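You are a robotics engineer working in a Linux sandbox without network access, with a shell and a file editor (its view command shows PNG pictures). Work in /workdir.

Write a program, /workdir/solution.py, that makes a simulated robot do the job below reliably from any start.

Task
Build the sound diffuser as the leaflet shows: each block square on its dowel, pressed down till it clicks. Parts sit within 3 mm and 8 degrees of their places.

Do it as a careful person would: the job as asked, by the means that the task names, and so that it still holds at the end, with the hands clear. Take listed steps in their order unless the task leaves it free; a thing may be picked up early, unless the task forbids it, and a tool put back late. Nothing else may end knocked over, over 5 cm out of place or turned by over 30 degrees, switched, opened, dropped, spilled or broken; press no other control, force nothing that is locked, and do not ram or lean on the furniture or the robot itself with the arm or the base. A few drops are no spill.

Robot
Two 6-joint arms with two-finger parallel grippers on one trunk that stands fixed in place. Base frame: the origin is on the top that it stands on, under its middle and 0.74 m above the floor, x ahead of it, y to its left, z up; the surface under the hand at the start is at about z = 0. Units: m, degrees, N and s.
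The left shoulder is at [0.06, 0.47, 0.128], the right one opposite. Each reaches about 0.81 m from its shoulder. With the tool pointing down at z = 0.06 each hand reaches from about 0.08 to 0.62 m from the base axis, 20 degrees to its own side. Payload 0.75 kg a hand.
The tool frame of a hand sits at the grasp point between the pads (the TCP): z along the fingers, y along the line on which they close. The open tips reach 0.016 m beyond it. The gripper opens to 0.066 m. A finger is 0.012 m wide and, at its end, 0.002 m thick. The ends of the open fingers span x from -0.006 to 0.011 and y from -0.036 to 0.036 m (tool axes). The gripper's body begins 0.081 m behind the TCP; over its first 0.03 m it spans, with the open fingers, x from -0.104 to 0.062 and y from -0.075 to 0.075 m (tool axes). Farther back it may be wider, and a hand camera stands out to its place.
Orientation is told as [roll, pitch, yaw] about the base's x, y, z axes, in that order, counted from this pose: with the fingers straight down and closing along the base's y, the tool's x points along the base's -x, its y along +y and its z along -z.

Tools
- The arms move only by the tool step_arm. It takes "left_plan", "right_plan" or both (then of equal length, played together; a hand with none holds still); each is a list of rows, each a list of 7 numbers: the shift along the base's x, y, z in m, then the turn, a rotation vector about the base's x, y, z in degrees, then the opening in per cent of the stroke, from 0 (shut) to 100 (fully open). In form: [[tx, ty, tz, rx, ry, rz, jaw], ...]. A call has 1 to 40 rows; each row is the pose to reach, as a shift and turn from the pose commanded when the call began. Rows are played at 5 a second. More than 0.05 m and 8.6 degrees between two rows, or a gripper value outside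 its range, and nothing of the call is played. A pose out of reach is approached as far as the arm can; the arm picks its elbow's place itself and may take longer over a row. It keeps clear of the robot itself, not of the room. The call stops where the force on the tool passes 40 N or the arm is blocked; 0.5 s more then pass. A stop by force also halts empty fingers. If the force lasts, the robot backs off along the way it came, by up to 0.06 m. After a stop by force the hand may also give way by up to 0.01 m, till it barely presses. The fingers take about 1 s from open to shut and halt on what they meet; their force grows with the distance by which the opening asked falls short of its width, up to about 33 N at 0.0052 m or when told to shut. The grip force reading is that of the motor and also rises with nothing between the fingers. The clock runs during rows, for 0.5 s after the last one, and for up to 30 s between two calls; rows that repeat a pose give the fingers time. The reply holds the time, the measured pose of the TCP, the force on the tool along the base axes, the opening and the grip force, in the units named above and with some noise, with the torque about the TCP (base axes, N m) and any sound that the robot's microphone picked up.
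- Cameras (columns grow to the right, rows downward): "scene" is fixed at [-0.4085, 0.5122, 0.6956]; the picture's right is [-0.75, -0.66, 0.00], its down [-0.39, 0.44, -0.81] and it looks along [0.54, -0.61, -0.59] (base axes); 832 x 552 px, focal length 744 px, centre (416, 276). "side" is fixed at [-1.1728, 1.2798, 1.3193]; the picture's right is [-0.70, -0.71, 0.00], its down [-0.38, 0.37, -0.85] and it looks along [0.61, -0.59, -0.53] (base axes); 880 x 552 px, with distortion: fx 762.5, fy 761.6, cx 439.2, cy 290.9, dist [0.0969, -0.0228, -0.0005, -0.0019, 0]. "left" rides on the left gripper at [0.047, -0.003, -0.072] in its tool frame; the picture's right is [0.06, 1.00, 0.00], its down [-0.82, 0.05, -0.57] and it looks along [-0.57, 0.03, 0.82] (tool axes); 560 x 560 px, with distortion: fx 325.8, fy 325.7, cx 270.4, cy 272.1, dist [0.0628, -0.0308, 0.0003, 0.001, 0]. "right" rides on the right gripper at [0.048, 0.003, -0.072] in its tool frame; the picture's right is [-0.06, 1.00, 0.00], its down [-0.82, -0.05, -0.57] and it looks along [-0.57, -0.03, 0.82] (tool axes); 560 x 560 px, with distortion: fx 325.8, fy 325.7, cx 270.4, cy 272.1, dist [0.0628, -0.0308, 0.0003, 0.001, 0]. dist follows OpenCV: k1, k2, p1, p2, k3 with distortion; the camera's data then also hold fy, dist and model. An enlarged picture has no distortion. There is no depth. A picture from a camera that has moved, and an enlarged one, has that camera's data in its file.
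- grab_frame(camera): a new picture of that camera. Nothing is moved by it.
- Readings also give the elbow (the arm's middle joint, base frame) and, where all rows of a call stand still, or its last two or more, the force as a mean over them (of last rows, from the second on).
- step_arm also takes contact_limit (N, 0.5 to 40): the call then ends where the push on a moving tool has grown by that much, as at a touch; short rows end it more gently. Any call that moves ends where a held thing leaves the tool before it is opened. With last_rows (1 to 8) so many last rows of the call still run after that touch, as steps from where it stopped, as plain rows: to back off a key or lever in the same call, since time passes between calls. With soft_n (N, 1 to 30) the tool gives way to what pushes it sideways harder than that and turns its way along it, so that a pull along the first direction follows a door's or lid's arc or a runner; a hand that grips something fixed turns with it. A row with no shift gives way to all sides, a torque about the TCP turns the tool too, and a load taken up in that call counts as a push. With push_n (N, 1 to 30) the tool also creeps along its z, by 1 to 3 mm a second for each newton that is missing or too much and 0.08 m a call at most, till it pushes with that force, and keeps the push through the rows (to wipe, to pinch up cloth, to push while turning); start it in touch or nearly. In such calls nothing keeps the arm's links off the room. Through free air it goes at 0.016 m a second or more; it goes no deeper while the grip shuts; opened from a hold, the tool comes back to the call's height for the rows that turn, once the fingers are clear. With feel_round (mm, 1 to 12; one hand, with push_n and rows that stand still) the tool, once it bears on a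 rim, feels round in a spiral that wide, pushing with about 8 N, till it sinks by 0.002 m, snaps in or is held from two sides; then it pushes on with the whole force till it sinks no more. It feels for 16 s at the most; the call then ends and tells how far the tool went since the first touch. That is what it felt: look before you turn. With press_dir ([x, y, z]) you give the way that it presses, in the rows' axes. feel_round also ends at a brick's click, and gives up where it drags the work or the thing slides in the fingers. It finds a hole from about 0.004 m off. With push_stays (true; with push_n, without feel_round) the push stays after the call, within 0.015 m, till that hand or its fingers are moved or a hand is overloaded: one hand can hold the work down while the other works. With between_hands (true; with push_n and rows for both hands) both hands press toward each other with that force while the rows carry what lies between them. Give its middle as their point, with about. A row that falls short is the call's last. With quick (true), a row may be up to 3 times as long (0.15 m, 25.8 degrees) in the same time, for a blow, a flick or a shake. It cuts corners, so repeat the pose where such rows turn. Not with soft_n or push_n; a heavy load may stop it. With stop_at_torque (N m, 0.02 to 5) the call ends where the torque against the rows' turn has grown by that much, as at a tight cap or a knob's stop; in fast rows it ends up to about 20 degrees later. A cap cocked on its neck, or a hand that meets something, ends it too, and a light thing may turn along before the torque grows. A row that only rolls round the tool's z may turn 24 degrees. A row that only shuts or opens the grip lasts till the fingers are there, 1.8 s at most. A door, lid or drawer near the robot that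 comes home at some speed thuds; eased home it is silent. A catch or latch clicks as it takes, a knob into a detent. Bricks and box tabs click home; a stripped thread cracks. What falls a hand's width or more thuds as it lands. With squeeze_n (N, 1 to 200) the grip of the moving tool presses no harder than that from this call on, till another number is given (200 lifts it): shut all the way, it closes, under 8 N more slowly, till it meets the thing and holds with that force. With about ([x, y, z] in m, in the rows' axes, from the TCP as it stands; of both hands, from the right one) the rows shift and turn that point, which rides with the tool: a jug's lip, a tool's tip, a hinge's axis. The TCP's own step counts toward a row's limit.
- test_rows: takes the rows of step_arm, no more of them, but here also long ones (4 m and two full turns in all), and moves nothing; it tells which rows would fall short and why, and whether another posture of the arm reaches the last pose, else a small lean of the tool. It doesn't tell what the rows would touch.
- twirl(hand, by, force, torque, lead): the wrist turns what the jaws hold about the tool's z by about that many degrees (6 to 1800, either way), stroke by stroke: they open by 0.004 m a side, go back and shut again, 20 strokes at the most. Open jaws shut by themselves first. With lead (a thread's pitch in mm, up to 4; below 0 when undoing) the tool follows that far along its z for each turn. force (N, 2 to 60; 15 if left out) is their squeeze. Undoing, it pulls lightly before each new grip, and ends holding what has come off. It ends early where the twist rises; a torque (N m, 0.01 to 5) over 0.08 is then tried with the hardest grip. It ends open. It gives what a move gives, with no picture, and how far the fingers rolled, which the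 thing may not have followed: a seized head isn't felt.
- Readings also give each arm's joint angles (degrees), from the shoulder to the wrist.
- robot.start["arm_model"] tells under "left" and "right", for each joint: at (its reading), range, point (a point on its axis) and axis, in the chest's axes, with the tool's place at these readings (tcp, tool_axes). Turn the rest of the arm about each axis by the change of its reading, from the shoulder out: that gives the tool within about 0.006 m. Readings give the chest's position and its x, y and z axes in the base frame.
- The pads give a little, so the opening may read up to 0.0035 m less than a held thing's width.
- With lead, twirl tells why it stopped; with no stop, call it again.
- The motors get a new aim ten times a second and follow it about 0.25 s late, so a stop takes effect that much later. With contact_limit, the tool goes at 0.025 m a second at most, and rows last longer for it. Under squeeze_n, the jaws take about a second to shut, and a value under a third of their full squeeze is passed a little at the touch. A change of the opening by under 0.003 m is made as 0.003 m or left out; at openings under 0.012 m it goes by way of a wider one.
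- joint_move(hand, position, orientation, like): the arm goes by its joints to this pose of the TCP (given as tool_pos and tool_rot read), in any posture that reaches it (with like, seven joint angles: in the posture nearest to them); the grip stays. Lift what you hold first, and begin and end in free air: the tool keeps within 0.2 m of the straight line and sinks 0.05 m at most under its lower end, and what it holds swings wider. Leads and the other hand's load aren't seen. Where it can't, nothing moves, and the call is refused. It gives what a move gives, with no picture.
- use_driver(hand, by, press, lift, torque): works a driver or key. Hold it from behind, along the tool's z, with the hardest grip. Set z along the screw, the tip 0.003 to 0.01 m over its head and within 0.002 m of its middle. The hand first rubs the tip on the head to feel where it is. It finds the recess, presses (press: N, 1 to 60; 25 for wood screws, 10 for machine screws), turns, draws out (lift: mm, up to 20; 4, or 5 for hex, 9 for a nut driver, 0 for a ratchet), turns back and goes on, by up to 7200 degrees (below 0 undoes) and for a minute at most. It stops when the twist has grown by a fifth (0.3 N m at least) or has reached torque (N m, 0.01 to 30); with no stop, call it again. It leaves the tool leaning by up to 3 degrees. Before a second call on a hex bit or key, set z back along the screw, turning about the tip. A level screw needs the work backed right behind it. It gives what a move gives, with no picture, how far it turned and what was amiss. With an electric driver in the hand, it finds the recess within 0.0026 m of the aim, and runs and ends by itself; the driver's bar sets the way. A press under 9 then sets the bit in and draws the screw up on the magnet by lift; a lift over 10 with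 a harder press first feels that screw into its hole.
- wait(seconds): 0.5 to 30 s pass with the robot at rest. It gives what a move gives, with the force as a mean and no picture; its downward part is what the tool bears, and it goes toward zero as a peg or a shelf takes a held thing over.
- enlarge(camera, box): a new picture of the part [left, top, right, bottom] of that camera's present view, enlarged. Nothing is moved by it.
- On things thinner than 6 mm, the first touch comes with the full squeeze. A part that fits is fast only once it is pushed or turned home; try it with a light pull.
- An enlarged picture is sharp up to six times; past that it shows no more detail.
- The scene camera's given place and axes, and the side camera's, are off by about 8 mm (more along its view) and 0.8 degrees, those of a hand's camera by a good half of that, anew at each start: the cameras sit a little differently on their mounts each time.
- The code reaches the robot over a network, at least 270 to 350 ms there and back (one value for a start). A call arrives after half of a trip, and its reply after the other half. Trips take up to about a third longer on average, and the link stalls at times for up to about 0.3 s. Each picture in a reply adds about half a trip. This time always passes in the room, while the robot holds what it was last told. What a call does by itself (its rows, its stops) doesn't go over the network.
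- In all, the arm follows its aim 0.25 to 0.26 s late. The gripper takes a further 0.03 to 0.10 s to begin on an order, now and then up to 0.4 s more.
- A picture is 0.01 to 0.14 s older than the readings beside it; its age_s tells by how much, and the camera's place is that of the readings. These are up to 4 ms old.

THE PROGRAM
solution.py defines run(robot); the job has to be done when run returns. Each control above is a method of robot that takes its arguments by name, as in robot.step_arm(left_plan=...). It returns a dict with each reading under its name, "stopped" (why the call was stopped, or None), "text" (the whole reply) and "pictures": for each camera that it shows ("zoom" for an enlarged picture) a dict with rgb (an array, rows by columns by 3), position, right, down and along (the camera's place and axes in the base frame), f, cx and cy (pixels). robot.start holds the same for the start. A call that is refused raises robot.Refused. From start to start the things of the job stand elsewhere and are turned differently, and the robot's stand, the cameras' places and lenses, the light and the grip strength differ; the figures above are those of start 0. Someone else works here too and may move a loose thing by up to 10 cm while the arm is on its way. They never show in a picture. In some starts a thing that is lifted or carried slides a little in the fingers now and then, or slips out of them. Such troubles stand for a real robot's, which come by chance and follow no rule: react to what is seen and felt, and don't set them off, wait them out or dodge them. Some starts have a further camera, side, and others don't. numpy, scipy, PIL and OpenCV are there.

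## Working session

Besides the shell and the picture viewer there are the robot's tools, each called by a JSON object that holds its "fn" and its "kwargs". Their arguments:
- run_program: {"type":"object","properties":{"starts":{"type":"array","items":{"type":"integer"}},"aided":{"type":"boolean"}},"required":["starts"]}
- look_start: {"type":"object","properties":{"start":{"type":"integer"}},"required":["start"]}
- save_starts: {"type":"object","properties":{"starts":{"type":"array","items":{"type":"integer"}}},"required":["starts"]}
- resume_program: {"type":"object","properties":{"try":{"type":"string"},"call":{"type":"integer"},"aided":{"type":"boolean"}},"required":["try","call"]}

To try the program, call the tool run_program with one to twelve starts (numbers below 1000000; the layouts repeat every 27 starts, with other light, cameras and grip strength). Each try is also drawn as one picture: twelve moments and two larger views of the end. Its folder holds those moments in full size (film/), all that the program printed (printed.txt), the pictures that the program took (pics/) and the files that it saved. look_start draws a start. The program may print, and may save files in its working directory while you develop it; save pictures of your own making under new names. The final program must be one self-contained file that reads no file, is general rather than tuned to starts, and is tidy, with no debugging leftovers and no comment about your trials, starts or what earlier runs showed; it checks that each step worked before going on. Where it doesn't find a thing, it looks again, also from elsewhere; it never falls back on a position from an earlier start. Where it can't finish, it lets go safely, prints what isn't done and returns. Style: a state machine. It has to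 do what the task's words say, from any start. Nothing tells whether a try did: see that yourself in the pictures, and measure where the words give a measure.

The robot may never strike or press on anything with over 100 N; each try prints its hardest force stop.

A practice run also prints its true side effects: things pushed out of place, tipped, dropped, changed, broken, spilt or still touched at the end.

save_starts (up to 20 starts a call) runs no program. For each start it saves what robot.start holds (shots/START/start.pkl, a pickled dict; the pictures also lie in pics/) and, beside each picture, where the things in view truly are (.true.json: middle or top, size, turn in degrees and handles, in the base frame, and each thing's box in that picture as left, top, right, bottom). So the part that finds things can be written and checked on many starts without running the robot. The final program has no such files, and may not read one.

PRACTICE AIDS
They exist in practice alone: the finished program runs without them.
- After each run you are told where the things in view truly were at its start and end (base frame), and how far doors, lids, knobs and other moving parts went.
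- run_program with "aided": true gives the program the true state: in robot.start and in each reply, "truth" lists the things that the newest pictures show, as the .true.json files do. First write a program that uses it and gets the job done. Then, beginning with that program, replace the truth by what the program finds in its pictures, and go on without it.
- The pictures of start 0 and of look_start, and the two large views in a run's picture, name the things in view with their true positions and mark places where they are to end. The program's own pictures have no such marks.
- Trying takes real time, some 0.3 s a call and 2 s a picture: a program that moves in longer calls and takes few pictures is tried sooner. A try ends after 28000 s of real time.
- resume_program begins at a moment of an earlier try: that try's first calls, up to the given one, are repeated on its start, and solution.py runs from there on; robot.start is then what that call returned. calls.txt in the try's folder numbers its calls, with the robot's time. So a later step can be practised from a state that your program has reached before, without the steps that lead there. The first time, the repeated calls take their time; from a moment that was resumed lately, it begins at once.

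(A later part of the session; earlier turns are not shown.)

```bash
cd /workdir/dev; cat src/a_base.py src/b_vision.py
```

```text
"""Builds the sound diffuser: twenty blocks, each pressed on to its dowel in the leaflet's order.

Each arm first calibrates its joints and its camera on the board, then the table is surveyed. A block
that lies on its side is stood up on a free spot, hole down, taken again from above, lined up with its
dowel by eye and pressed till it clicks. Lengths are in metres, angles in radians, poses are 4 x 4.
"""
import contextlib
import functools
import itertools
from collections import Counter, namedtuple

import cv2
import numpy as np
from scipy.ndimage import distance_transform_edt, gaussian_filter, map_coordinates
from scipy.optimize import least_squares
from scipy.sparse.csgraph import dijkstra
from scipy.spatial.transform import Rotation

# ---------------------------------------------------------------------------------------- the kit

DEG = np.pi / 180
WIDTH = 0.038
HOLE = 0.009
LENGTH = {"cream": 0.03, "yellow": 0.05, "red": 0.07, "teal": 0.09, "brown": 0.11}  # in the order of the steps
LEAFLET = (("red", "cream", "teal", "yellow", "brown"),  # "from above", with the hangers at the top
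           ("teal", "brown", "red", "cream", "yellow"),
           ("cream", "yellow", "teal", "brown", "red"),
           ("brown", "red", "cream", "yellow", "teal"))
SLOTS = list(itertools.product(range(4), range(5)))
PITCH = 0.04
FIRST_ROW = 0.052                           # the board's frame: middle of its face, y toward the hangers
SLAB = np.array([0.11, 0.098, 0.011])       # half sizes
FACE_Z = 0.027
DOWEL_HEIGHT = 0.013
DOWEL_RADIUS, DOWEL_TIP = 0.004, 0.00275    # of the shank and of the chamfered tip
HANGER = np.array([0.009, 0.021, 0.001])    # half sizes
HANGER_AT = (0.07, 0.099)

# --------------------------------------------------------------------------------------- geometry

X, Y, Z = np.eye(3)
CORNERS = np.array(list(itertools.product((-1, 1), repeat=3)), float)
LATTICE = np.array([point for point in itertools.product(np.linspace(-1, 1, 5), repeat=3) if max(map(abs, point)) == 1])
FACES = LATTICE[(abs(LATTICE) == 1).sum(1) == 1]        # nine points on each face of a cube


def rx(a):
    c, s = np.cos(a), np.sin(a)
    return np.array([[1, 0, 0], [0, c, -s], [0, s, c]])


def ry(a):
    c, s = np.cos(a), np.sin(a)
    return np.array([[c, 0, s], [0, 1, 0], [-s, 0, c]])


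def rz(a):
    c, s = np.cos(a), np.sin(a)
    return np.array([[c, -s, 0], [s, c, 0], [0, 0, 1]])


def frame(rotation=np.eye(3), place=(0, 0, 0)):
    pose = np.eye(4)
    pose[:3, :3] = rotation
    pose[:3, 3] = place
    return pose


def shift(x=0.0, y=0.0, z=0.0):
    return frame(place=(x, y, z))


def inverse(pose):
    return frame(pose[:3, :3].T, -pose[:3, :3].T @ pose[:3, 3])


def apply(pose, points):
    return np.asarray(points) @ pose[:3, :3].T + pose[:3, 3]


def difference(pose, origin):
    """The turn and the shift, in base axes, that lead from origin to pose."""
    turn = cv2.Rodrigues(pose[:3, :3] @ origin[:3, :3].T)[0].ravel()
    return np.concatenate([turn, pose[:3, 3] - origin[:3, 3]])


def displaced(pose, step):
    """The pose after a turn about its own origin and a shift; undoes difference()."""
    step = np.asarray(step, float)
    return frame(cv2.Rodrigues(step[:3])[0] @ pose[:3, :3], pose[:3, 3] + step[3:])


def distance(a, b):
    return float(np.linalg.norm(a[:3, 3] - b[:3, 3]))


def angle(a, b):
    return float(np.linalg.norm(difference(a, b)[:3]))


def heading(vector):
    return float(np.arctan2(vector[1], vector[0]))


def slot_pose(slot):
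    """The foot of a dowel in the board's frame."""
    return shift(PITCH * (slot[1] - 2), FIRST_ROW - PITCH * slot[0])


def seat_pose(colour, slot):
    """The middle of a block that is pressed home, in the board's frame."""
    return slot_pose(slot) @ shift(z=LENGTH[colour] / 2)


# ------------------------------------------------------------------------------------- kinematics

SHOULDER = {"left": np.array([0.06, 0.47, 0.128]), "right": np.array([0.06, -0.47, 0.128])}
OUTWARD = {"left": 1, "right": -1}
MIRROR = {"left": np.array([-1, 1, 1, -1, 1, -1]), "right": np.ones(6)}
UPPER_ARM, ELBOW_BEND, FOREARM, HAND = 0.30585, 11.227 * DEG, 0.3, 0.1997
DOWN = np.diag([-1.0, 1.0, -1.0])
WRIST_TO_TOOL = np.array([[0.0, 0, 1], [0, 1, 0], [-1, 0, 0]])
JOINT_LOW = np.array([-170, -98, 22, -168, 18, -168]) * DEG     # clear of the stops and the singular postures
JOINT_HIGH = np.array([170, 64, 165, 168, 120, 168]) * DEG
STROKE = 0.066
TIP = 0.016                                                     # of the fingers, beyond the tool's origin


def tool_axes(yaw, lean=0.0, roll=0.0):
    """Fingers down, leaning toward the heading yaw, with the camera on the side that they lean away from."""
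    return rz(yaw) @ ry(-lean) @ rx(roll) @ DOWN


def linkage(side, q):
    """The elbow, the wrist and the tool's pose at these joint angles."""
    base = rz(q[0])
    elbow = SHOULDER[side] + base @ ry(q[1] + ELBOW_BEND)[:, 2] * UPPER_ARM
    forearm = base @ ry(q[1] + q[2] - np.pi / 2)
    wrist = elbow + forearm[:, 0] * FOREARM
    hand = forearm @ rx(q[3]) @ ry(q[4]) @ rx(q[5])
    return elbow, wrist, frame(hand @ WRIST_TO_TOOL, wrist + hand[:, 0] * HAND)


def forward(side, q):
    return linkage(side, q)[2]


def solve(side, pose):
    """Joint angles for a tool pose, elbow up; a wrist out of reach gives the stretched arm."""
    hand = pose[:3, :3] @ WRIST_TO_TOOL.T
    wrist = pose[:3, 3] - hand[:, 0] * HAND - SHOULDER[side]
    span = min(max(float(wrist @ wrist), 0.01) ** 0.5, UPPER_ARM + FOREARM - 1e-6)
    at_shoulder = np.arccos((UPPER_ARM ** 2 + span ** 2 - FOREARM ** 2) / (2 * UPPER_ARM * span))
    at_elbow = np.arccos((UPPER_ARM ** 2 + FOREARM ** 2 - span ** 2) / (2 * UPPER_ARM * FOREARM))
    q0 = heading(wrist)
    q1 = np.arctan2(np.hypot(wrist[0], wrist[1]), wrist[2]) - at_shoulder - ELBOW_BEND
    q2 = ELBOW_BEND + np.pi - at_elbow
    rest = (rz(q0) @ ry(q1 + q2 - np.pi / 2)).T @ hand
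    return np.array([q0, q1, q2, np.arctan2(rest[1, 0], -rest[2, 0]), np.arccos(min(max(rest[0, 0], -1), 1)),
                     np.arctan2(rest[0, 1], rest[0, 2])])


def reach(side, pose, margin=0.0):
    """Joint angles for a pose that the arm takes with ease, or None."""
    q = solve(side, pose)
    return q if (q > JOINT_LOW + margin).all() and (q < JOINT_HIGH - margin).all() else None


def jacobian(side, q, point=(0, 0, 0)):
    """Turn and shift of a point of the tool for each joint."""
    at = shift(*point)
    pose = forward(side, q) @ at
    return np.array([difference(forward(side, q + 1e-4 * e) @ at, pose) for e in np.eye(6)]).T / 1e-4


def weight_torque(q):
    """What the arm's own weight asks of each joint, in N m."""
    forearm = ry(q[1] + q[2] - np.pi / 2)
    pitch = forearm @ rx(q[3]) @ ry(q[4])
    hand = pitch @ rx(q[5]) @ [0.09, 0, 0.015]
    wrist = 8.83 * np.array([-hand[1], hand[0], 0])
    elbow = wrist[1] + 4.15 * forearm[0, 0]
    shoulder = elbow + 22.4 * UPPER_ARM * np.sin(q[1] + ELBOW_BEND)
    return np.array([0, shoulder, elbow, wrist @ forearm[:, 0], wrist @ pitch[:, 1], wrist @ pitch[:, 0]])


# ----------------------------------------------------------------------------------------- vision

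FINGER = np.array([(x, y, z) for z, xs, ys in ((0.016, (-0.006, 0.011), (0, 0.003)),     # on +y, from its pad outward
                                               (-0.01, (-0.014, 0.018), (0.001, 0.012)),
                                               (-0.045, (-0.026, 0.032), (0.003, 0.025)),
                                               (-0.06, (-0.027, 0.032), (0.004, 0.025))) for x in xs for y in ys])


class Box:
    """A rigid box: the pose of its middle, its half sizes and the name of its colour."""

    def __init__(self, colour, pose, half):
        self.colour, self.pose, self.half = colour, pose, np.asarray(half, float)

    def corners(self):
        return apply(self.pose, CORNERS * self.half)

    def moved(self, motion):
        return Box(self.colour, motion @ self.pose, self.half)


class Block(Box):
    """A block; its z runs along its length, and hole is the evidence that the hole is in the -z end."""

    def __init__(self, colour, pose):
        super().__init__(colour, pose, (WIDTH / 2, WIDTH / 2, LENGTH[colour] / 2))
        self.hole = 0.0
        self.failures = 0

    def add_evidence(self, hole):
        """Turns the frame over where the hole turns out to be in the other end."""
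        self.hole += hole
        if self.hole < 0:
            self.pose, self.hole = self.pose @ frame(rx(np.pi)), -self.hole


def colour_classes(rgb, table):
    """Masks by colour. table is the table's (log red / green, log blue / green, green) in the same light."""
    log = np.log(rgb + 4)
    a = log[..., 0] - log[..., 1] - table[0]
    b = log[..., 2] - log[..., 1] - table[1]
    bright = rgb[..., 1] / table[2]
    warm = (a > 0.13) & (a < 0.68)
    reddish = b > 0.31 - 1.12 * a
    glaring = rgb[..., 0] > 235
    wood = (warm & ~reddish | glaring & (a < 0.3)) & (b > -0.6) & (bright > 0.3)
    return {"table": (abs(a) < 0.11) & (b > -0.3) & (b < 0.1) & (bright < 1.9) & ~glaring,
            "teal": a < -0.2,
            "red": a > 0.68,
            "yellow": warm & (b < -0.5),
            "brown": warm & (a > 0.25) & (b > -0.5) & (reddish | (bright < 0.5)),
            "cream": wood,
            "pale": wood & (a < 0.295),     # only a cream block's upward faces differ from the board
            "wood": wood}


class View:
    """One picture of a hand's camera, with what the arm read when it was taken."""

    def __init__(self, picture, side, reading, gap, table):
        self.rgb = np.array(picture["rgb"], np.uint8)
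        self.focal = np.array([picture["f"], picture.get("fy", picture["f"])])
        self.centre = np.array([picture["cx"], picture["cy"]]) - 0.5
        self.dist = np.array(picture.get("dist", np.zeros(5)), float)
        self.size = np.array(self.rgb.shape[1::-1])
        self.side, self.reading, self.gap = side, reading, gap
        self.pose = self.tool = self.fingers = None
        smooth = cv2.GaussianBlur(np.float32(self.rgb), (0, 0), 0.9)
        log = np.log(smooth[::3, ::3] + 4).reshape(-1, 3)
        tone = np.column_stack([log[:, 0] - log[:, 1], log[:, 2] - log[:, 1], smooth[::3, ::3, 1].ravel()])
        green = (abs(tone[:, 0] - table[0]) < 0.1) & (abs(tone[:, 1] - table[1]) < 0.15) & (tone[:, 2] > 40)
        self.table = np.median(tone[green], axis=0) if green.sum() > 600 else table
        self.masks = colour_classes(smooth, self.table)

    def place(self, tool, mount):
        """Sets where the camera was, and masks the fingers."""
        self.tool, self.pose = tool, tool @ mount
        mask = np.zeros(self.rgb.shape[:2], np.uint8)
        for sign in (-1, 1):
            outline = self.project(apply(tool, (FINGER + Y * self.gap / 2) * [1, sign, 1]))
            cv2.fillConvexPoly(mask, cv2.convexHull(outline.clip(-5000, 5000).astype(np.int32)), 1)
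        self.fingers = cv2.dilate(mask, np.ones((13, 13), np.uint8)) > 0

    def project(self, points):
        local = (points - self.pose[:3, 3]) @ self.pose[:3, :3]
        depth = np.maximum(local[..., 2], 1e-4)
        x, y = local[..., 0] / depth, local[..., 1] / depth
        r = np.minimum(x * x + y * y, 2.5)
        k1, k2, p1, p2 = self.dist[:4]
        radial = 1 + r * (k1 + k2 * r)
        xy = np.clip(x * y, -2, 2)
        return np.stack([x * radial + 2 * p1 * xy + p2 * (r + 2 * np.minimum(x * x, 2.5)),
                         y * radial + 2 * p2 * xy + p1 * (r + 2 * np.minimum(y * y, 2.5))], -1) * self.focal + self.centre

    def pixels(self, points, behind_fingers=False):
        """Rows and columns of these points, and which of them the picture shows."""
        uv = self.project(points)
        shown = ((uv > 4) & (uv < self.size - 5)).all(-1)
        index = np.where(shown[..., None], uv + 0.5, 0).astype(int)
        index = index[..., 1], index[..., 0]
        return index, shown if behind_fingers else shown & ~self.fingers[index]

    def cells(self):
        """pixels() for each of the LEVELS above the grid."""
        return (self.pixels(GRID.points(z)) for z in LEVELS)

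    def sample(self, uv):
        return np.float32(cv2.remap(self.rgb, np.float32(uv), None, cv2.INTER_LINEAR, borderMode=cv2.BORDER_REPLICATE))

    def covered(self, boxes, margin):
        """The pixels of these boxes, grown by a margin."""
        mask = np.zeros(self.rgb.shape[:2], np.uint8)
        for box in boxes:
            points = apply(box.pose, LATTICE * (box.half + margin))
            local = apply(inverse(self.pose), points)
            points = points[np.hypot(local[:, 0], local[:, 1]) < 3 * local[:, 2]]
            if len(points):
                cv2.fillConvexPoly(mask, cv2.convexHull(self.project(points).astype(np.int32)), 1)
        return mask > 0

    def hidden(self, points, boxes):
        """Which points have one of these boxes between them and the camera."""
        hidden = np.zeros(len(points), bool)
        rays = points - self.pose[:3, 3]
        short = 1 - 0.003 / np.linalg.norm(rays, axis=1)
        for box in boxes:
            eye = (self.pose[:3, 3] - box.pose[:3, 3]) @ box.pose[:3, :3]
            local = rays @ box.pose[:3, :3] + 1e-12
            half = box.half + 0.0006
            low, high = (-half - eye) / local, (half - eye) / local
            enter, leave = np.minimum(low, high).max(1), np.maximum(low, high).min(1)
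            hidden |= (enter < leave) & (enter < short) & (leave > 0)
        return hidden


def box_edges(view, box):
    """Samples on the edges that face the camera: rows of point, direction, inner point, is it the outline."""
    eye = apply(inverse(box.pose), view.pose[:3, 3])
    rows = [np.zeros((0, 10))]
    for k, si, sj in itertools.product(range(3), (-1, 1), (-1, 1)):
        i, j = (k + 1) % 3, (k + 2) % 3
        faces = int(si * eye[i] > box.half[i]) + int(sj * eye[j] > box.half[j])
        if faces:
            ends = np.zeros((2, 3))
            ends[:, i], ends[:, j], ends[:, k] = si * box.half[i], sj * box.half[j], (-box.half[k], box.half[k])
            span = np.linalg.norm(np.diff(view.project(apply(box.pose, ends)), axis=0))
            count = int(np.clip(span / 10, 1, 40))
            points = ends[0] + (np.arange(count)[:, None] + 0.75) / (count + 0.5) * (ends[1] - ends[0])
            rows.append(np.column_stack([apply(box.pose, points), np.tile(box.pose[:3, k], (count, 1)),
                                         apply(box.pose, points * 0.99), np.full(count, faces == 1)]))
    return np.vstack(rows)


def dowel_edges(view, tips):
    """The same rows for dowels: round their flat tips, and along their outlines."""
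    ahead = (tips - view.pose[:3, 3]) * [1, 1, 0]
    ahead /= np.linalg.norm(ahead, axis=1, keepdims=True)
    chamfer = DOWEL_RADIUS - DOWEL_TIP

    def rows(turn, radius, depth, upright=False):
        out, middle = ahead @ rz(turn * DEG).T, tips - Z * depth
        return np.column_stack([middle + out * radius, np.cross(Z, out) * (not upright) + Z * upright, middle, np.ones(len(tips))])

    tip = [rows(turn, DOWEL_TIP, 0) for turn in range(0, 360, 45)]
    outline = ([rows(turn, DOWEL_RADIUS, depth, True) for turn in (-92, 92) for depth in (0.004, 0.009)]
               + [rows(turn, DOWEL_RADIUS, DOWEL_HEIGHT) for turn in (135, 180, 225)]
               + [rows(turn, DOWEL_RADIUS, chamfer) for turn in (-55, 55)])
    return [("tip", np.vstack(tip), None), ("dowel", np.vstack(outline), None)]


def find_edges(view, rows, colour, radius):
    """Searches across each sample for steps in colour: the normals, up to three places on each, their weights."""
    uv = view.project(rows[:, :3])
    along = view.project(rows[:, :3] + 1e-3 * rows[:, 3:6]) - uv
    along /= np.linalg.norm(along, axis=1, keepdims=True) + 1e-12
    normal = along[:, ::-1] * [-1, 1]
    normal *= np.sign(((uv - view.project(rows[:, 6:9])) * normal).sum(1, keepdims=True))
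    across = np.arange(-radius - 2.5, radius + 2.6, 0.5)
    strip = np.arange(-3, 4) if colour in view.masks else np.arange(-1, 2)
    grid = uv[:, None, None] + across[:, None, None] * normal[:, None, None] + strip[:, None] * along[:, None, None]
    profile = view.sample(grid.reshape(len(uv), -1, 2)).reshape(len(uv), len(across), len(strip), 3).mean(2)
    step = profile[:, 7:-3] - profile[:, 3:-7]
    strength = np.linalg.norm(step, axis=2)
    inside, outside = colour_classes(profile[:, :-10], view.table), colour_classes(profile[:, 10:], view.table)
    contrast = strength / (profile[:, 5:-5].mean(2) + 25)
    if colour in view.masks:
        own = inside[colour] | (profile[:, :-10].max(2) < 32) & ~inside["table"]
        alike = outside[colour] | (profile[:, 10:].max(2) < 32) & ~outside["table"]
        weight = np.clip((contrast - 0.05) / 0.2, 0, 1) * own * np.where(rows[:, 9:] > 0, np.where(outside[colour], 0.35, 1), alike)
    else:
        wood = inside["wood"] | inside["brown"]
        weight = np.clip((contrast - 0.04) / 0.15, 0, 1) * wood * np.where(step.sum(2) < 0, *((1, 0) if colour == "tip" else (0.5, 0.8)))
    before, peak, after = strength[:, :-2], strength[:, 1:-1], strength[:, 2:]
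    weight = weight[:, 1:-1] * ((peak >= before) & (peak > after))
    offset = across[6:-6] + np.clip(0.25 * (before - after) / np.minimum(before - 2 * peak + after, -1e-6), -0.5, 0.5)
    best = np.argsort(-weight, axis=1)[:, :3]
    places = np.take_along_axis(offset, best, 1) + (uv * normal).sum(1, keepdims=True)
    return normal, places, np.take_along_axis(weight, best, 1)


class Fit:
    """A rigid thing's pose, fitted to the edges in one view.

    parts are its boxes and dowels the tips of its bare dowels, both in its own frame; spread is how far
    (turn, shift) the guess may be off, along the tool's axes if the thing is held; radii are the search
    widths in pixels, and others may hide it.
    support is the share of the expected edges that were found, count their number.
    """

    def __init__(self, view, guess, parts, spread, radii, others=(), dowels=(), held=False):
        self.pose, self.support, self.count = guess, 0.0, 0.0
        axes = np.kron(np.eye(2), view.tool[:3, :3] if held else np.eye(3))
        prior = axes @ np.diag(spread ** -2) @ axes.T
        for radius in radii:
            boxes = [part.moved(self.pose) for part in parts]
            groups = [(box.colour, box_edges(view, box), box) for box in boxes if box.colour != "brass"]
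            groups += dowel_edges(view, apply(self.pose, dowels)) if len(dowels) else []
            found = []
            for colour, rows, owner in groups:
                rows = rows[view.pixels(rows[:, :3], held)[1]]
                if owner is None:
                    size = DOWEL_RADIUS * view.focal[0] / np.linalg.norm(rows[:, :3] - view.pose[:3, 3], axis=1)
                    rows = rows[size > (radius if colour == "tip" else max(radius, 6))]
                rows = rows[~view.hidden(rows[:, :3], [box for box in [*boxes, *others] if box is not owner])]
                if len(rows):
                    found.append((apply(inverse(self.pose), rows[:, :3]), *find_edges(view, rows, colour, radius)))
            if not found:
                return
            local, normal, places, weights = map(np.concatenate, zip(*found))
            for sigma in np.geomspace(radius / 1.5, max(0.7, radius / 6), 6):
                points = apply(self.pose, local)
                seen = (view.project(points + 1e-5 * np.eye(4, 3, -1)[:, None]) * normal).sum(2)
                slope = (seen[1:] - seen[0]).T / 1e-5
                errors = places - seen[0][:, None]
                share = weights * np.exp(-0.5 * (errors / sigma) ** 2)
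                total = share.sum(1)
                error = (share * errors).sum(1) / (total + 1e-12)
                trust = total / (total + 0.15) * weights.max(1) / sigma ** 2
                design = np.hstack([np.cross(points - self.pose[:3, 3], slope), slope])
                pull = design.T @ (trust * error) - prior @ difference(self.pose, guess)
                self.pose = displaced(self.pose, np.linalg.solve(design.T @ (design * trust[:, None]) + prior, pull))
            hit = ((abs(errors) < 1.0) & (weights > 0.1)).any(1)
            self.support, self.count = float(hit.mean()), int(hit.sum())


def fit_block(view, block, spread, radii, others=(), held=False):
    return Fit(view, block.pose, [Box(block.colour, np.eye(4), block.half)], spread, radii, others, held=held)


def spread(tilt, yaw, level, height):
    """Six standard deviations from degrees and millimetres."""
    return np.array([tilt * DEG, tilt * DEG, yaw * DEG, level / 1000, level / 1000, height / 1000])


class Board:
    """The dowel board and the blocks that are on it, by slot and in its own frame."""

    def __init__(self, pose):
        self.pose = pose
        self.seated = {}

    def parts(self):
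        hangers = [Box("brass", shift(sign * HANGER_AT[0], HANGER_AT[1], HANGER[2]), HANGER) for sign in (-1, 1)]
        return [Box("wood", shift(z=-SLAB[2]), SLAB), *hangers, *self.seated.values()]

    def boxes(self):
        return [part.moved(self.pose) for part in self.parts()]

    def open_slots(self, colour):
        return [slot for slot in SLOTS if LEAFLET[slot[0]][slot[1]] == colour and slot not in self.seated]

    def neighbours(self, slot):
        """The heights of the blocks round a slot, by their direction."""
        return {(column - slot[1], slot[0] - row): LENGTH[block.colour] for (row, column), block in self.seated.items()
                if max(abs(row - slot[0]), abs(column - slot[1])) == 1}

    def dowels(self):
        return np.array([slot_pose(slot)[:3, 3] + Z * DOWEL_HEIGHT for slot in SLOTS if slot not in self.seated])

    def fit(self, view, doubt, radii, others=(), guess=None):
        return Fit(view, self.pose if guess is None else guess, self.parts(), doubt, radii, others, self.dowels())

    def refit(self, view, others):
        """The best fit within a few millimetres of the board's last pose."""
        level = frame(rz(heading(self.pose[:3, 0])), (*self.pose[:2, 3], FACE_Z))
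        steps = [0 * X] + [rz(turn * DEG) @ X * 0.003 for turn in range(0, 360, 60)]
        fits = [self.fit(view, spread(0.3, 0.5, 2, 1), (8, 4, 2), others, shift(*step) @ level) for step in steps]
        if max(fit.support for fit in fits) < 0.55:
            fits.append(self.fit(view, spread(0.3, 3, 8, 1), (24, 12, 8, 4, 2), others, level))
        return max(fits, key=lambda fit: fit.count)

    def search(self, view, radius, turn, others=()):
        """The best fit within this radius and this turn of the board's last pose."""
        face = LATTICE[LATTICE[:, 2] == 1] * [1, 1, 0]
        rim = face[abs(face).max(1) == 1]
        marks = [("wood", "table", face * (SLAB - 0.006)), ("table", "wood", rim * (SLAB + 0.016))]
        marks += [(block.colour, "table", apply(block.pose, face[[6, 8, 16, 18]] * block.half + Z * block.half[2]))
                  for block in self.seated.values()]
        steps = np.arange(-radius, radius + 0.001, 0.01)
        places = np.array([(*(self.pose[:2, 3] + step), FACE_Z) for step in itertools.product(steps, steps)])
        best = []
        for yaw in heading(self.pose[:3, 0]) + np.arange(-turn, turn + DEG, 5 * DEG):
            score = 0
            for colour, foil, points in marks:
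                index, shown = view.pixels(places[:, None] + points @ rz(yaw).T)
                score = score + ((view.masks[colour][index] - 1.5 * view.masks[foil][index]) * shown).sum(1)
            best.append((score.max(), frame(rz(yaw), places[score.argmax()])))
        guesses = [guess for _, guess in sorted(best, key=lambda pair: -pair[0])[:4]]
        if turn > np.pi / 4:
            guesses = [guess @ frame(rz(k * np.pi / 2)) for guess in guesses[:2] for k in range(4)]
        fits = [self.fit(view, spread(4, 5, 15, 15), (24, 12, 6, 3, 3), others, guess) for guess in guesses]
        return max(fits, key=lambda fit: fit.count)


class Grid:
    """Square cells over the table; rows run along x, columns along y."""

    def __init__(self, cell, low=(-0.12, -0.76), high=(0.8, 0.8)):
        self.cell, self.low = cell, np.array(low)
        self.shape = tuple(int(n) for n in np.ceil((np.array(high) - low) / cell))

    def points(self, z=0.0):
        x, y = np.indices(self.shape) * self.cell + self.low[:, None, None]
        return np.stack([x, y, np.full(self.shape, z)], -1)

    def index(self, points):
        index = np.clip((points[..., :2] - self.low) / self.cell + 0.5, 0, np.array(self.shape) - 1).astype(int)
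        return index[..., 0], index[..., 1]

    def fill(self, image, points, value):
        """Paints the convex hull of these points."""
        cells = (points[:, 1::-1] - self.low[::-1]) / self.cell
        cv2.fillConvexPoly(image, cv2.convexHull((cells * 16).astype(np.int32)), value, shift=4)

    def rectangles(self, inner, outer, half, yaws, rim, count):
        """The best (score, place, yaw) of rectangles with inner inside and outer on a rim round them."""
        radius = int((np.hypot(*half) + rim) / self.cell) + 1
        cells = (np.indices((2 * radius + 1,) * 2).transpose(1, 2, 0) - radius) * self.cell
        scores = np.zeros((len(yaws), *self.shape), np.float32)
        for score, yaw in zip(scores, yaws):
            beyond = (abs(cells @ rz(yaw)[:2, :2]) - half).max(2)
            for image, kernel, share in ((inner, beyond < 0, 1.0), (outer, (beyond > 0) & (beyond < rim), 0.5)):
                score += cv2.filter2D(np.float32(image), -1, np.float32(kernel * share / kernel.sum()),
                                      borderType=cv2.BORDER_CONSTANT)
        best, results = scores.max(0), []
        for _ in range(count):
            row, column = np.unravel_index(np.argmax(best), self.shape)
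            results.append((float(best[row, column]), self.low + np.array([row, column]) * self.cell,
                            yaws[np.argmax(scores[:, row, column])]))
            cv2.circle(best, (int(column), int(row)), int(0.028 / self.cell), -9, -1)
        return results


GRID = Grid(0.004)
LEVELS = (0.004, 0.014, 0.026, 0.034, 0.046, 0.066, 0.086, 0.106)
```

```bash
cd /workdir/dev; cat src/c_arm.py src/d_world.py
```

```text
# ---------------------------------------------------------------------------------------- the arms

SOFTNESS = np.array([0.29, 0.29, 0.25, 0.9, 0.9, 0.9]) * DEG            # a joint's give for each N m
SAG = SOFTNESS / 2                                                      # the same under the arm's own weight
FRICTION = np.array([0.33, 0.2, 0.42, 0.16, 0.16, 0.3]) * DEG           # how far a joint trails its aim
SHOULDER_FRICTION = 0.066 * DEG                                         # more for each N m
ROW_SHIFT, ROW_TURN = 0.04, 7 * DEG
OPEN, SHUT = 100, 0


class Trouble(Exception):
    """A step did not work; the job looks again and goes on from what it sees."""


class NoWay(Trouble):
    """An arm can't get somewhere; it hasn't moved."""


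def camera_pose(picture):
    axes = np.array([picture["right"], picture["down"], picture["along"]]).T
    return frame(Rotation.from_matrix(axes).as_matrix(), picture["position"])


def straight(side, start, end, step=ROW_SHIFT):
    """Joint angles along the straight line between two poses, a row apart."""
    change = difference(end, start)
    count = int(np.ceil(max(angle(end, start) / ROW_TURN, distance(end, start) / step, 1)))
    return [solve(side, displaced(start, change * (k + 1) / count)) for k in range(count)]


def swing(side, start, end):
    """Joint angles along the straight line between two postures, a row apart."""
    poses = [forward(side, start + (end - start) * share) for share in np.linspace(0, 1, 9)]
    rows = max(max(angle(a, b) / ROW_TURN, distance(a, b) / ROW_SHIFT) for a, b in zip(poses, poses[1:]))
    count = int(np.ceil(max(8 * rows, 1)))
    return [start + (end - start) * (k + 1) / count for k in range(count)]


class Arm:
    """One arm. Its poses are true ones: the calibration, the sag and the joints' friction are allowed for here."""

    def __init__(self, robot, side):
        self.robot, self.side = robot, side
        self.offsets = np.zeros(6)
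        self.jaw = OPEN
        self.clicked = False
        self.take(robot.start)
        self.command = self.aim(self.q)
        self.given_mount = self.mount = inverse(self.pose) @ camera_pose(robot.start["pictures"][side])

    @property
    def q(self):
        return self.reading + self.offsets

    @property
    def pose(self):
        return forward(self.side, self.q)

    def take(self, reply):
        axes = Rotation.from_euler("xyz", reply[f"{self.side}_tool_rot"], degrees=True).as_matrix() @ DOWN
        self.reading = solve(self.side, frame(axes, reply[f"{self.side}_tool_pos"]))
        self.gap = reply[f"{self.side}_finger_gap"]
        self.grip_force = reply[f"{self.side}_grasp_force"]
        self.reply = reply
        self.clicked |= any(line.startswith("heard") and ("snap" in line or "click" in line)
                            for line in reply.get("text", "").splitlines())

    def aim(self, q):
        """The pose to command so that the arm hangs at these joint angles."""
        return forward(self.side, q - self.offsets - SAG * weight_torque(q))

    def jump(self, q):
        """Goes by the robot's own joint move, which also makes the commanded pose known again."""
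        aim = self.aim(q)
        like = solve(self.side, aim) * MIRROR[self.side] / DEG
        orientation = Rotation.from_matrix(aim[:3, :3] @ DOWN).as_euler("xyz", degrees=True)
        self.take(self.robot.joint_move(hand=self.side, position=aim[:3, 3].tolist(), orientation=orientation.tolist(),
                                        like=np.insert(like, 2, 0).tolist()))
        self.command = aim
        if self.reply["stopped"]:
            self.command = self.aim(self.q)
            raise Trouble(self.reply["stopped"])

    def resync(self):
        """Makes the commanded pose known again, where the robot's joint move allows that."""
        with contextlib.suppress(self.robot.Refused):
            self.jump(self.q)

    def play(self, postures, **options):
        """Plays joint angles as rows; tells whether they ran to their end."""
        aims, last = [], self.command
        for q in postures:
            aim = self.aim(q)
            count = int(max(angle(aim, last) / (8.4 * DEG), distance(aim, last) / 0.049)) + 1
            aims += [displaced(last, difference(aim, last) * (k + 1) / count) for k in range(count)]
            last = aim
        while aims:
            steps = [difference(aim, self.command) for aim in aims[:40]]
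            steps = list(itertools.takewhile(lambda step: np.linalg.norm(step[:3]) < 160 * DEG, steps))
            aims = aims[len(steps):]
            rows = [[*step[3:].tolist(), *(step[:3] / DEG).tolist(), self.jaw] for step in steps]
            self.take(self.robot.step_arm(**{f"{self.side}_plan": rows}, **options))
            self.command = displaced(self.command, steps[-1])
            if self.reply["stopped"]:
                self.command = self.aim(self.q)
                return False
        return True

    def leads(self, path):
        """The path, with each joint aimed ahead by its friction."""
        last, sense, ahead = self.q, np.zeros(6), []
        for q in path:
            moves = abs(q - last) > 0.04 * DEG
            sense, last = np.where(moves, np.sign(q - last), sense), np.where(moves, q, last)
            ahead.append(q + sense * (FRICTION + np.eye(6)[1] * SHOULDER_FRICTION * abs(weight_torque(q)[1])))
        return ahead

    def follow(self, path, trim=0.0):
        ahead = self.leads(path)
        if not self.play([*ahead[:-1], ahead[-1] + trim, ahead[-1] + trim, path[-1]]):
            raise Trouble(self.reply["stopped"])

    def line(self, pose, step=0.02):
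        self.follow(straight(self.side, self.pose, pose, step))

    def settle(self, pose, tolerance, point=np.eye(4), tries=6):
        """Corrects till a point that rides with the tool is within the tolerance; returns what is left."""
        goal, trim = solve(self.side, pose), np.zeros(6)
        for attempt in range(tries + 1):
            miss = difference(self.pose @ point, pose @ point)
            error = float(np.linalg.norm(miss * [0.04, 0.04, 0.03, 1, 1, 0.4]))
            if error < tolerance or attempt == tries:
                return error
            self.follow([goal], trim)
            trim = np.clip(trim + 0.5 * (goal - self.q), -0.5 * DEG, 0.5 * DEG)

    def give(self, q, point):
        """How far the joints have to be aimed ahead for each newton with which a point of the tool presses down."""
        return SOFTNESS * (jacobian(self.side, q, point[:3, 3])[3:].T @ -Z)

    def push(self, pose, point, force, first=0.0):
        """Presses a point that rides with the tool straight down at this pose, from a first force up to this one."""
        goal = solve(self.side, pose)
        give = self.give(goal, point)
        self.play([goal + give * load for load in (*np.arange(first + 2, force, 2), force, force)])

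    def rub(self, start, end, point, force):
        """Goes from one pose to another while a point that rides with the tool presses down with this force."""
        path = straight(self.side, start, end, 0.005)
        if not self.play([lead + self.give(q, point) * force for q, lead in zip(path, self.leads(path))]):
            raise Trouble(self.reply["stopped"])

    def grip(self, jaw):
        self.jaw = jaw
        self.take(self.robot.step_arm(**{f"{self.side}_plan": [[0, 0, 0, 0, 0, 0, jaw]] * 2}))

    def holds(self):
        return abs(self.gap - WIDTH) < 0.006 and self.grip_force > 5

    def view(self, table):
        picture = self.robot.grab_frame(camera=self.side)["pictures"][self.side]
        view = View(picture, self.side, self.reading, self.gap, table)
        self.locate(view)
        return view

    def locate(self, view):
        view.place(forward(self.side, view.reading + self.offsets), self.mount)

    def looking(self, target, reach_of_eye, axes):
        """The tool pose with these axes that has the target this far from the camera and clear of the fingers."""
        return frame(axes, target - axes @ (self.mount[:3, 3] + ry(-22 * DEG)[:, 2] * reach_of_eye))


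def calibrate(arms, board, sightings):
    """Fits the joints' offsets, the cameras' mounts and the board's place to (view, the board's pose in it) pairs."""
    sides = sorted({view.side for view, _ in sightings})
    doubt = np.concatenate([[1, 1, 1], *[[*np.full(6, 2 * DEG), *spread(0.5, 0.5, 4, 4)] for _ in sides]])

    def unpack(x):
        x = x * doubt
        settings = {side: (own[:6], displaced(arms[side].given_mount, own[6:]))
                    for side, own in zip(sides, x[3:].reshape(-1, 12))}
        return frame(rz(heading(board.pose[:3, 0]) + x[2]), (*(board.pose[:2, 3] + x[:2]), FACE_Z)), settings

    def residuals(x):
        pose, settings = unpack(x)
        errors = [difference(forward(view.side, view.reading + settings[view.side][0]) @ settings[view.side][1] @ seen, pose)
                  for view, seen in sightings]
        return np.concatenate([(errors / spread(0.15, 0.1, 0.4, 0.5)).ravel(), x])

    result = least_squares(residuals, np.zeros(len(doubt)), loss="soft_l1", f_scale=2.0)
    board.pose, settings = unpack(result.x)
    for side in sides:
        arms[side].offsets, arms[side].mount = settings[side]
    for view, _ in sightings:
        arms[view.side].locate(view)
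    return np.linalg.norm(result.fun[:6 * len(sightings)].reshape(-1, 6), axis=1)


# --------------------------------------------------------------------------------------- the table

TABLE_TONE = np.array([-0.09, -0.30, 85.0])     # a first guess; each picture refines it
LEAFLET_SLOPE = np.tan(60 * DEG)                # the leaflets face the robot and lean back
LINK_RADII = (0.025, 0.025, 0.03, 0.035)        # end of the upper arm, elbow, forearm, wrist
CLUTTER = 0.11                                  # the height of whatever can't be seen past
VOXEL = 2 * GRID.cell
UNSEEN, FREE, OTHER = 0, 1, 2
LABELS = {colour: 3 + k for k, colour in enumerate(LENGTH)}


def body_points(xs, ys, zs, margin, spacing=0.02):
    """Rows of point and margin on the surface of a box in the tool's frame."""
    axes = [np.linspace(low, high, int(np.ceil((high - low) / spacing)) + 1) for low, high in (xs, ys, zs)]
    return [(*point, margin) for point in itertools.product(*axes)
            if any(value in (axis[0], axis[-1]) for value, axis in zip(point, axes))]


BODY = np.array(body_points((-0.031, 0.031), (-0.076, 0.076), (-0.107, -0.079), 0.005, 0.03)     # rail
                + body_points((0.043, 0.065), (-0.01, 0.01), (-0.096, -0.075), 0.005, 0.025)     # camera
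                + body_points((-0.108, -0.055), (-0.026, 0.026), (-0.15, -0.105), 0.005, 0.03)   # housing opposite
                + body_points((-0.035, 0.035), (-0.035, 0.035), (-0.17, -0.12), 0.008, 0.05))    # motor
FINGER_POINTS = np.vstack([np.linspace(a, b, count, endpoint=False).reshape(-1, 3) for a, b, count in
                           zip(FINGER.reshape(-1, 4, 3), FINGER.reshape(-1, 4, 3)[1:], (4, 4, 2))])


@functools.lru_cache(maxsize=64)
def hand_points(gap):
    """The gripper as rows of point and margin."""
    fingers = np.vstack([(FINGER_POINTS + Y * gap / 2) * [1, sign, 1] for sign in (-1, 1)])
    return np.vstack([np.column_stack([fingers, np.full(len(fingers), 0.001)]), BODY])


def box_distances(points, boxes):
    """For each point the distance to the nearest box, below zero inside."""
    poses, halves = np.array([box.pose for box in boxes]), np.array([box.half for box in boxes])
    beyond = abs((points - poses[:, None, :3, 3]) @ poses[:, :3, :3]) - halves[:, None]
    return (np.sqrt((np.maximum(beyond, 0) ** 2).sum(2)) + np.minimum(beyond.max(2), 0)).min(0)


def resting(colour, place, yaw, lying):
    """A block on the table: upright, or on its side with its z toward the heading yaw."""
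    axes = rz(yaw) @ (ry(np.pi / 2) if lying else np.eye(3))
    return Block(colour, frame(axes, (*place[:2], (WIDTH if lying else LENGTH[colour]) / 2)))


def showing(view, block, others):
    """How many of a block's surface samples the view should show, and the shares in its colour and the table's."""
    points = apply(block.pose, FACES * block.half)
    index, shown = view.pixels(points)
    shown &= ~view.hidden(points, [block, *others])
    count = max(int(shown.sum()), 1)
    return count, view.masks[block.colour][index][shown].sum() / count, view.masks["table"][index][shown].sum() / count


def nearer_end(camera, block):
    """Which end of a block faces a camera, and the angle that a hole there would take up, the narrow way."""
    eye = apply(inverse(block.pose), camera[:3, 3])
    end = np.sign(eye[2])
    ray = eye - Z * end * block.half[2]
    return end, HOLE * end * ray[2] / (ray @ ray)


def hole_evidence(view, block, others):
    """Above zero where the view speaks for the hole being in the -z end, below zero for the +z end."""
    end, size = nearer_end(view.pose, block)
    size *= view.focal[0]
    turn = np.arange(12) * np.pi / 6
    ring = np.column_stack([np.cos(turn), np.sin(turn), 0 * turn])
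    points = apply(block.pose, np.vstack([ring * 0.001, ring * 0.0025, ring * 0.01]) + Z * end * block.half[2])
    if size < 4 or not view.pixels(points)[1].all() or view.hidden(points, others).any():
        return 0.0
    light = view.sample(view.project(points)[None]).sum(2)[0] + 6
    ratio = np.percentile(light[:24], 35) / np.median(light[24:])
    return float(-end * np.clip((0.8 - ratio) / 0.15, -1, 1) * min(size / 10, 3))


def likely_poses(views, votes, half, tops_only):
    """Poses of a box whose faces, or only its upward ones, gather the most votes; votes has an image for each view."""
    def tally(points):
        return sum(image[index] * shown for image, (index, shown) in zip(votes, (view.pixels(points) for view in views)))

    places = np.array([GRID.points(z)[::2, ::2] for z in np.arange(0.02, 0.16, VOXEL)])
    scores = gaussian_filter(np.array([tally(layer) for layer in places]), 1)
    normals = np.trunc(FACES)
    surface = (normals + 1.7 * (FACES - normals)) * half
    random, poses = np.random.default_rng(0), []
    for _ in range(5):
        seed = places.reshape(-1, 3)[scores.argmax()]
        scores[np.linalg.norm(places - seed, axis=3) < 0.04] = -np.inf
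        turns, middles = Rotation.random(20, random), np.tile(seed, (20, 1))
        for size in (3, 1, 0.6, 0.35, 0.2, 0.1):
            parents = np.arange(800) % 20
            turns = Rotation.from_rotvec(random.normal(0, 0.4 * size, (800, 3))) * turns[parents]
            middles = middles[parents] + random.normal(0, 0.009 * min(size, 1), (800, 3))
            axes = turns.as_matrix().transpose(0, 2, 1)
            weights = np.maximum(axes[..., 2] @ (normals / half).T, 0) if tops_only else 1
            best = np.argsort(-(tally(surface @ axes + middles[:, None]) * weights).sum(1))[:20]
            turns, middles = turns[best], middles[best]
        poses += [frame(turns[k].as_matrix(), middles[k]) for k in (0, 4, 9, 19)]
    return poses


class World:
    """What is known of the table: the board, the loose blocks, and the heights of everything else."""

    def __init__(self):
        self.board = Board(shift(0.3, 0, FACE_Z))           # where to look for it first
        self.blocks = []
        self.tone = TABLE_TONE
        self.mishaps = {side: [] for side in SHOULDER}      # tool poses at which something went wrong
        x, y, _ = np.moveaxis(GRID.points(), -1, 0)
        self.chart(np.where((y < -0.555) | (x > 0.68), 1.0, np.clip((x - 0.46) * LEAFLET_SLOPE, CLUTTER, 0.3)))

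    def chart(self, heights):
        """Takes a new map of heights, adds the robot's own post and bases, and measures the space round it all."""
        x, y, _ = np.moveaxis(GRID.points(), -1, 0)
        radius = np.hypot(np.maximum(x, 0), y)
        heights = np.where(radius < 0.06, (radius < 0.05) * (0.11 + 4 * np.clip(0.026 - x, 0, 1)), heights)
        radius = np.hypot(np.maximum(x - SHOULDER["left"][0], 0), abs(y) - SHOULDER["left"][1])
        bases = np.select([radius < 0.052, radius < 0.085, radius < 0.11], [0.3, 0.18, 0.145])
        self.heights = np.float32(np.where((radius < 0.135) & (heights < 1), bases, heights))
        solid = cv2.dilate(self.heights, np.ones((2, 2)), anchor=(0, 0))[::2, ::2, None] > np.arange(0.001, 0.5, VOXEL)
        self.space = np.float32(np.where(solid, 0.5 - distance_transform_edt(solid), distance_transform_edt(~solid) - 0.5) * VOXEL)

    def boxes(self, without=None):
        return self.board.boxes() + [block for block in self.blocks if block is not without]

    def obstacles(self, without=None):
        dowels = [Box("wood", self.board.pose @ slot_pose(slot), (HOLE / 2, HOLE / 2, DOWEL_HEIGHT))
                  for slot in SLOTS if slot not in self.board.seated]
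        return dowels + self.boxes(without)

    def room(self, points, boxes):
        """For each point the distance to the nearest of the mapped things and these boxes, below zero inside."""
        index = (points - [*(GRID.low + GRID.cell / 2), VOXEL / 2]) / VOXEL
        room = map_coordinates(self.space, index.T, order=1, mode="nearest")
        return np.minimum(room, box_distances(points, boxes)) if boxes else room

    def has_room(self, block, boxes):
        return self.room(apply(block.pose, LATTICE * block.half), boxes).min() > 0.008

    def covered_slots(self, block):
        """The slots that a loose block lies over."""
        points = apply(inverse(self.board.pose) @ block.pose, LATTICE * block.half)
        return [slot for slot in SLOTS if (abs(points - slot_pose(slot)[:3, 3])[:, :2].max(1) < WIDTH / 2).any()]

    def clearances(self, side, q, points, boxes):
        """How far the arm's links in this posture, and these (point, margin) rows on its tool, stay from everything."""
        elbow, wrist, tool = linkage(side, q)
        crook = SHOULDER[side] + rz(q[0]) @ ry(q[1])[:, 2] * 0.3
        at = np.vstack([crook, elbow, (elbow + wrist) / 2, wrist, apply(tool, points[:, :3])])
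        room = self.room(at, [box for box in boxes if distance(box.pose, tool) < 0.3])
        return np.minimum(room, at[:, 2]) - np.append(LINK_RADII, points[:, 3])

    def clearance(self, side, q, points, boxes):
        return float(self.clearances(side, q, points, boxes).min())

    def labels(self, view, boxes):
        """What the view shows at each level above each cell; the given boxes count as OTHER."""
        image = np.full(view.rgb.shape[:2], OTHER, np.uint8)
        for colour, label in LABELS.items():
            image[view.masks[colour]] = label
        image[view.covered(boxes, 0.002)] = OTHER
        image[view.masks["table"]] = FREE
        return np.array([image[index] * shown for index, shown in view.cells()])

    def find_blocks(self, views):
        """Adds the blocks that these views show resting on the table and that aren't known yet."""
        labels = np.array([self.labels(view, self.boxes()) for view in views])
        guesses = []
        for colour, lying in itertools.product(self.missing(), (True, False)):
            height = WIDTH if lying else LENGTH[colour]
            foot, top = labels[:, 0], labels[:, np.argmin(abs(np.array(LEVELS) - height + 0.004))]
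            seen = ((foot != UNSEEN) & (top != UNSEEN) & ((foot != OTHER) | (top != OTHER))).sum(0) + 0.5
            own = ((foot == LABELS[colour]) & (top == LABELS[colour])).sum(0) / seen
            free = ((foot == FREE) | (top == FREE)).sum(0) / seen
            half = np.array([LENGTH[colour] if lying else WIDTH, WIDTH]) / 2
            yaws = np.arange(0, 180 if lying else 90, 10) * DEG
            guesses += [(score, resting(colour, place, yaw, lying))
                        for score, place, yaw in GRID.rectangles(own - free, free - own, half, yaws, 0.012, 10)
                        if score > 0.45]
        self.admit([(score + merit, block) for score, block in guesses if (merit := self.confirm(block, views)) > 0.5], views)

    def find_fallen(self, views):
        """Adds the missing blocks that have come to rest on something else, at any angle."""
        for colour in self.missing():
            blocks = [box for box in self.boxes() if box.colour in LENGTH]
            alike, look = [box for box in blocks if box.colour == colour], "pale" if colour == "cream" else colour
            votes = [np.select([view.masks[look] & ~view.covered(alike, 0.002), view.masks["table"], view.covered(blocks, 0.002)],
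                               [1, -3, -0.3], -1.5) for view in views]
            guesses = likely_poses(views, votes, Block(colour, np.eye(4)).half, look == "pale")
            found = [Block(colour, pose) for pose in guesses]
            for block in found:
                self.confirm(block, views, spread(8, 8, 6, 6), (16, 8, 4, 2))
            self.admit([(merit, block) for block in found if (merit := self.confirm(block, views)) > 0.6], views)

    def confirm(self, block, views, doubt=spread(0.3, 8, 5, 1.5), radii=(8, 4, 2)):
        """Fits a guess to the views that show it best; returns how well it agrees with them."""
        others = self.boxes(block)
        ranked = []
        for view in views:
            count, own, _ = showing(view, block, others)
            if count >= 9:
                ranked.append((count * own / distance(view.pose, block.pose), view))
        merits = []
        for _, view in sorted(ranked, key=lambda pair: -pair[0])[:3][::-1]:
            fit = fit_block(view, block, doubt, radii, others)
            merits.append(fit.support * min(fit.count / 12, 1))
            if merits[-1] > 0.5:
                block.pose = fit.pose
        return float(np.mean(sorted(merits)[-2:])) if merits else 0.0

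    def admit(self, found, views):
        """Takes over the best of these (merit, block) pairs, as far as they are missing and fit in."""
        known = len(self.blocks)
        for _, block in sorted(found, key=lambda pair: -pair[0]):
            core = apply(block.pose, LATTICE * (block.half - 0.007))
            if block.colour in self.missing() and core[:, 2].min() > 0 and box_distances(core, self.boxes()).min() > 0:
                self.blocks.append(block)
        for block in self.blocks[known:]:
            block.add_evidence(sum(hole_evidence(view, block, self.boxes(block)) for view in views))
            GRID.fill(self.heights, apply(block.pose, CORNERS * (block.half + 0.008)), 0)
        if len(self.blocks) > known:
            self.chart(self.heights)

    def forget(self, views, suspect=None):
        """Drops the loose blocks that these views show to be gone, and a suspect that they don't confirm."""
        gone = []
        for block in self.blocks:
            shares = [showing(view, block, self.boxes(block)) for view in views if distance(view.pose, block.pose) < 0.45]
            tables = [table for count, _, table in shares if count >= 9]
            if tables and np.median(tables) > 0.4 or block is suspect and self.confirm(block, views) < 0.7:
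                gone.append(block)
        self.blocks = [block for block in self.blocks if block not in gone]
        return gone

    def missing(self):
        """The colours of the blocks that aren't accounted for."""
        known = Counter(block.colour for block in [*self.blocks, *self.board.seated.values()])
        return sorted(Counter(itertools.chain(*LEAFLET)) - known)

    def seat(self, block, slot):
        self.blocks = [other for other in self.blocks if other is not block]
        self.board.seated[slot] = Box(block.colour, seat_pose(block.colour, slot), block.half)

    def carve(self, views):
        """Maps everything but the board and the blocks: a column ends where the table is seen through it."""
        free, seen = np.zeros((2, len(LEVELS), *GRID.shape))
        for view in views:
            telling = view.masks["table"] | ~view.covered(self.boxes(), 0.004)
            for level, (index, shown) in enumerate(view.cells()):
                free[level] += view.masks["table"][index] & shown
                seen[level] += telling[index] & shown
        empty = free > np.minimum(0.4 * seen, 2 + 0.1 * seen)
        lowest = empty.argmax(0)
        heights = np.float32(np.where(empty.any(0), np.array(LEVELS)[lowest], CLUTTER))
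        heights[empty.any(0) & (np.take_along_axis(seen.cumsum(0) - seen, lowest[None], 0)[0] == 0)] = 0
        for box in self.boxes():
            GRID.fill(heights, apply(box.pose, CORNERS * (box.half + 0.008)), 0)
        heights = cv2.morphologyEx(cv2.medianBlur(heights, 3), cv2.MORPH_CLOSE, np.ones((5, 5)))
        x, y, _ = np.moveaxis(GRID.points(), -1, 0)
        table = heights == 0
        screened = cv2.morphologyEx(np.uint8(~table & (x > 0.44) & (x < 0.66) & (y > -0.5)), cv2.MORPH_OPEN, np.ones((19, 61)))
        if screened.any():
            foot = screened.any(1).argmax()
            heights[foot - 7:foot][heights[foot - 7:foot] > LEVELS[-1]] = 0
            heights[foot:] = np.minimum((x[foot:] - x[foot - 1]) * LEAFLET_SLOPE, 0.28) * screened[foot + 4]
        heights[x < 0] = 0
        walls = (y < y[0, table.sum(0) > 15].min()) | (x > x[table.sum(1) > 15, 0].max())
        self.chart(np.where(walls, 1.0, heights))
```

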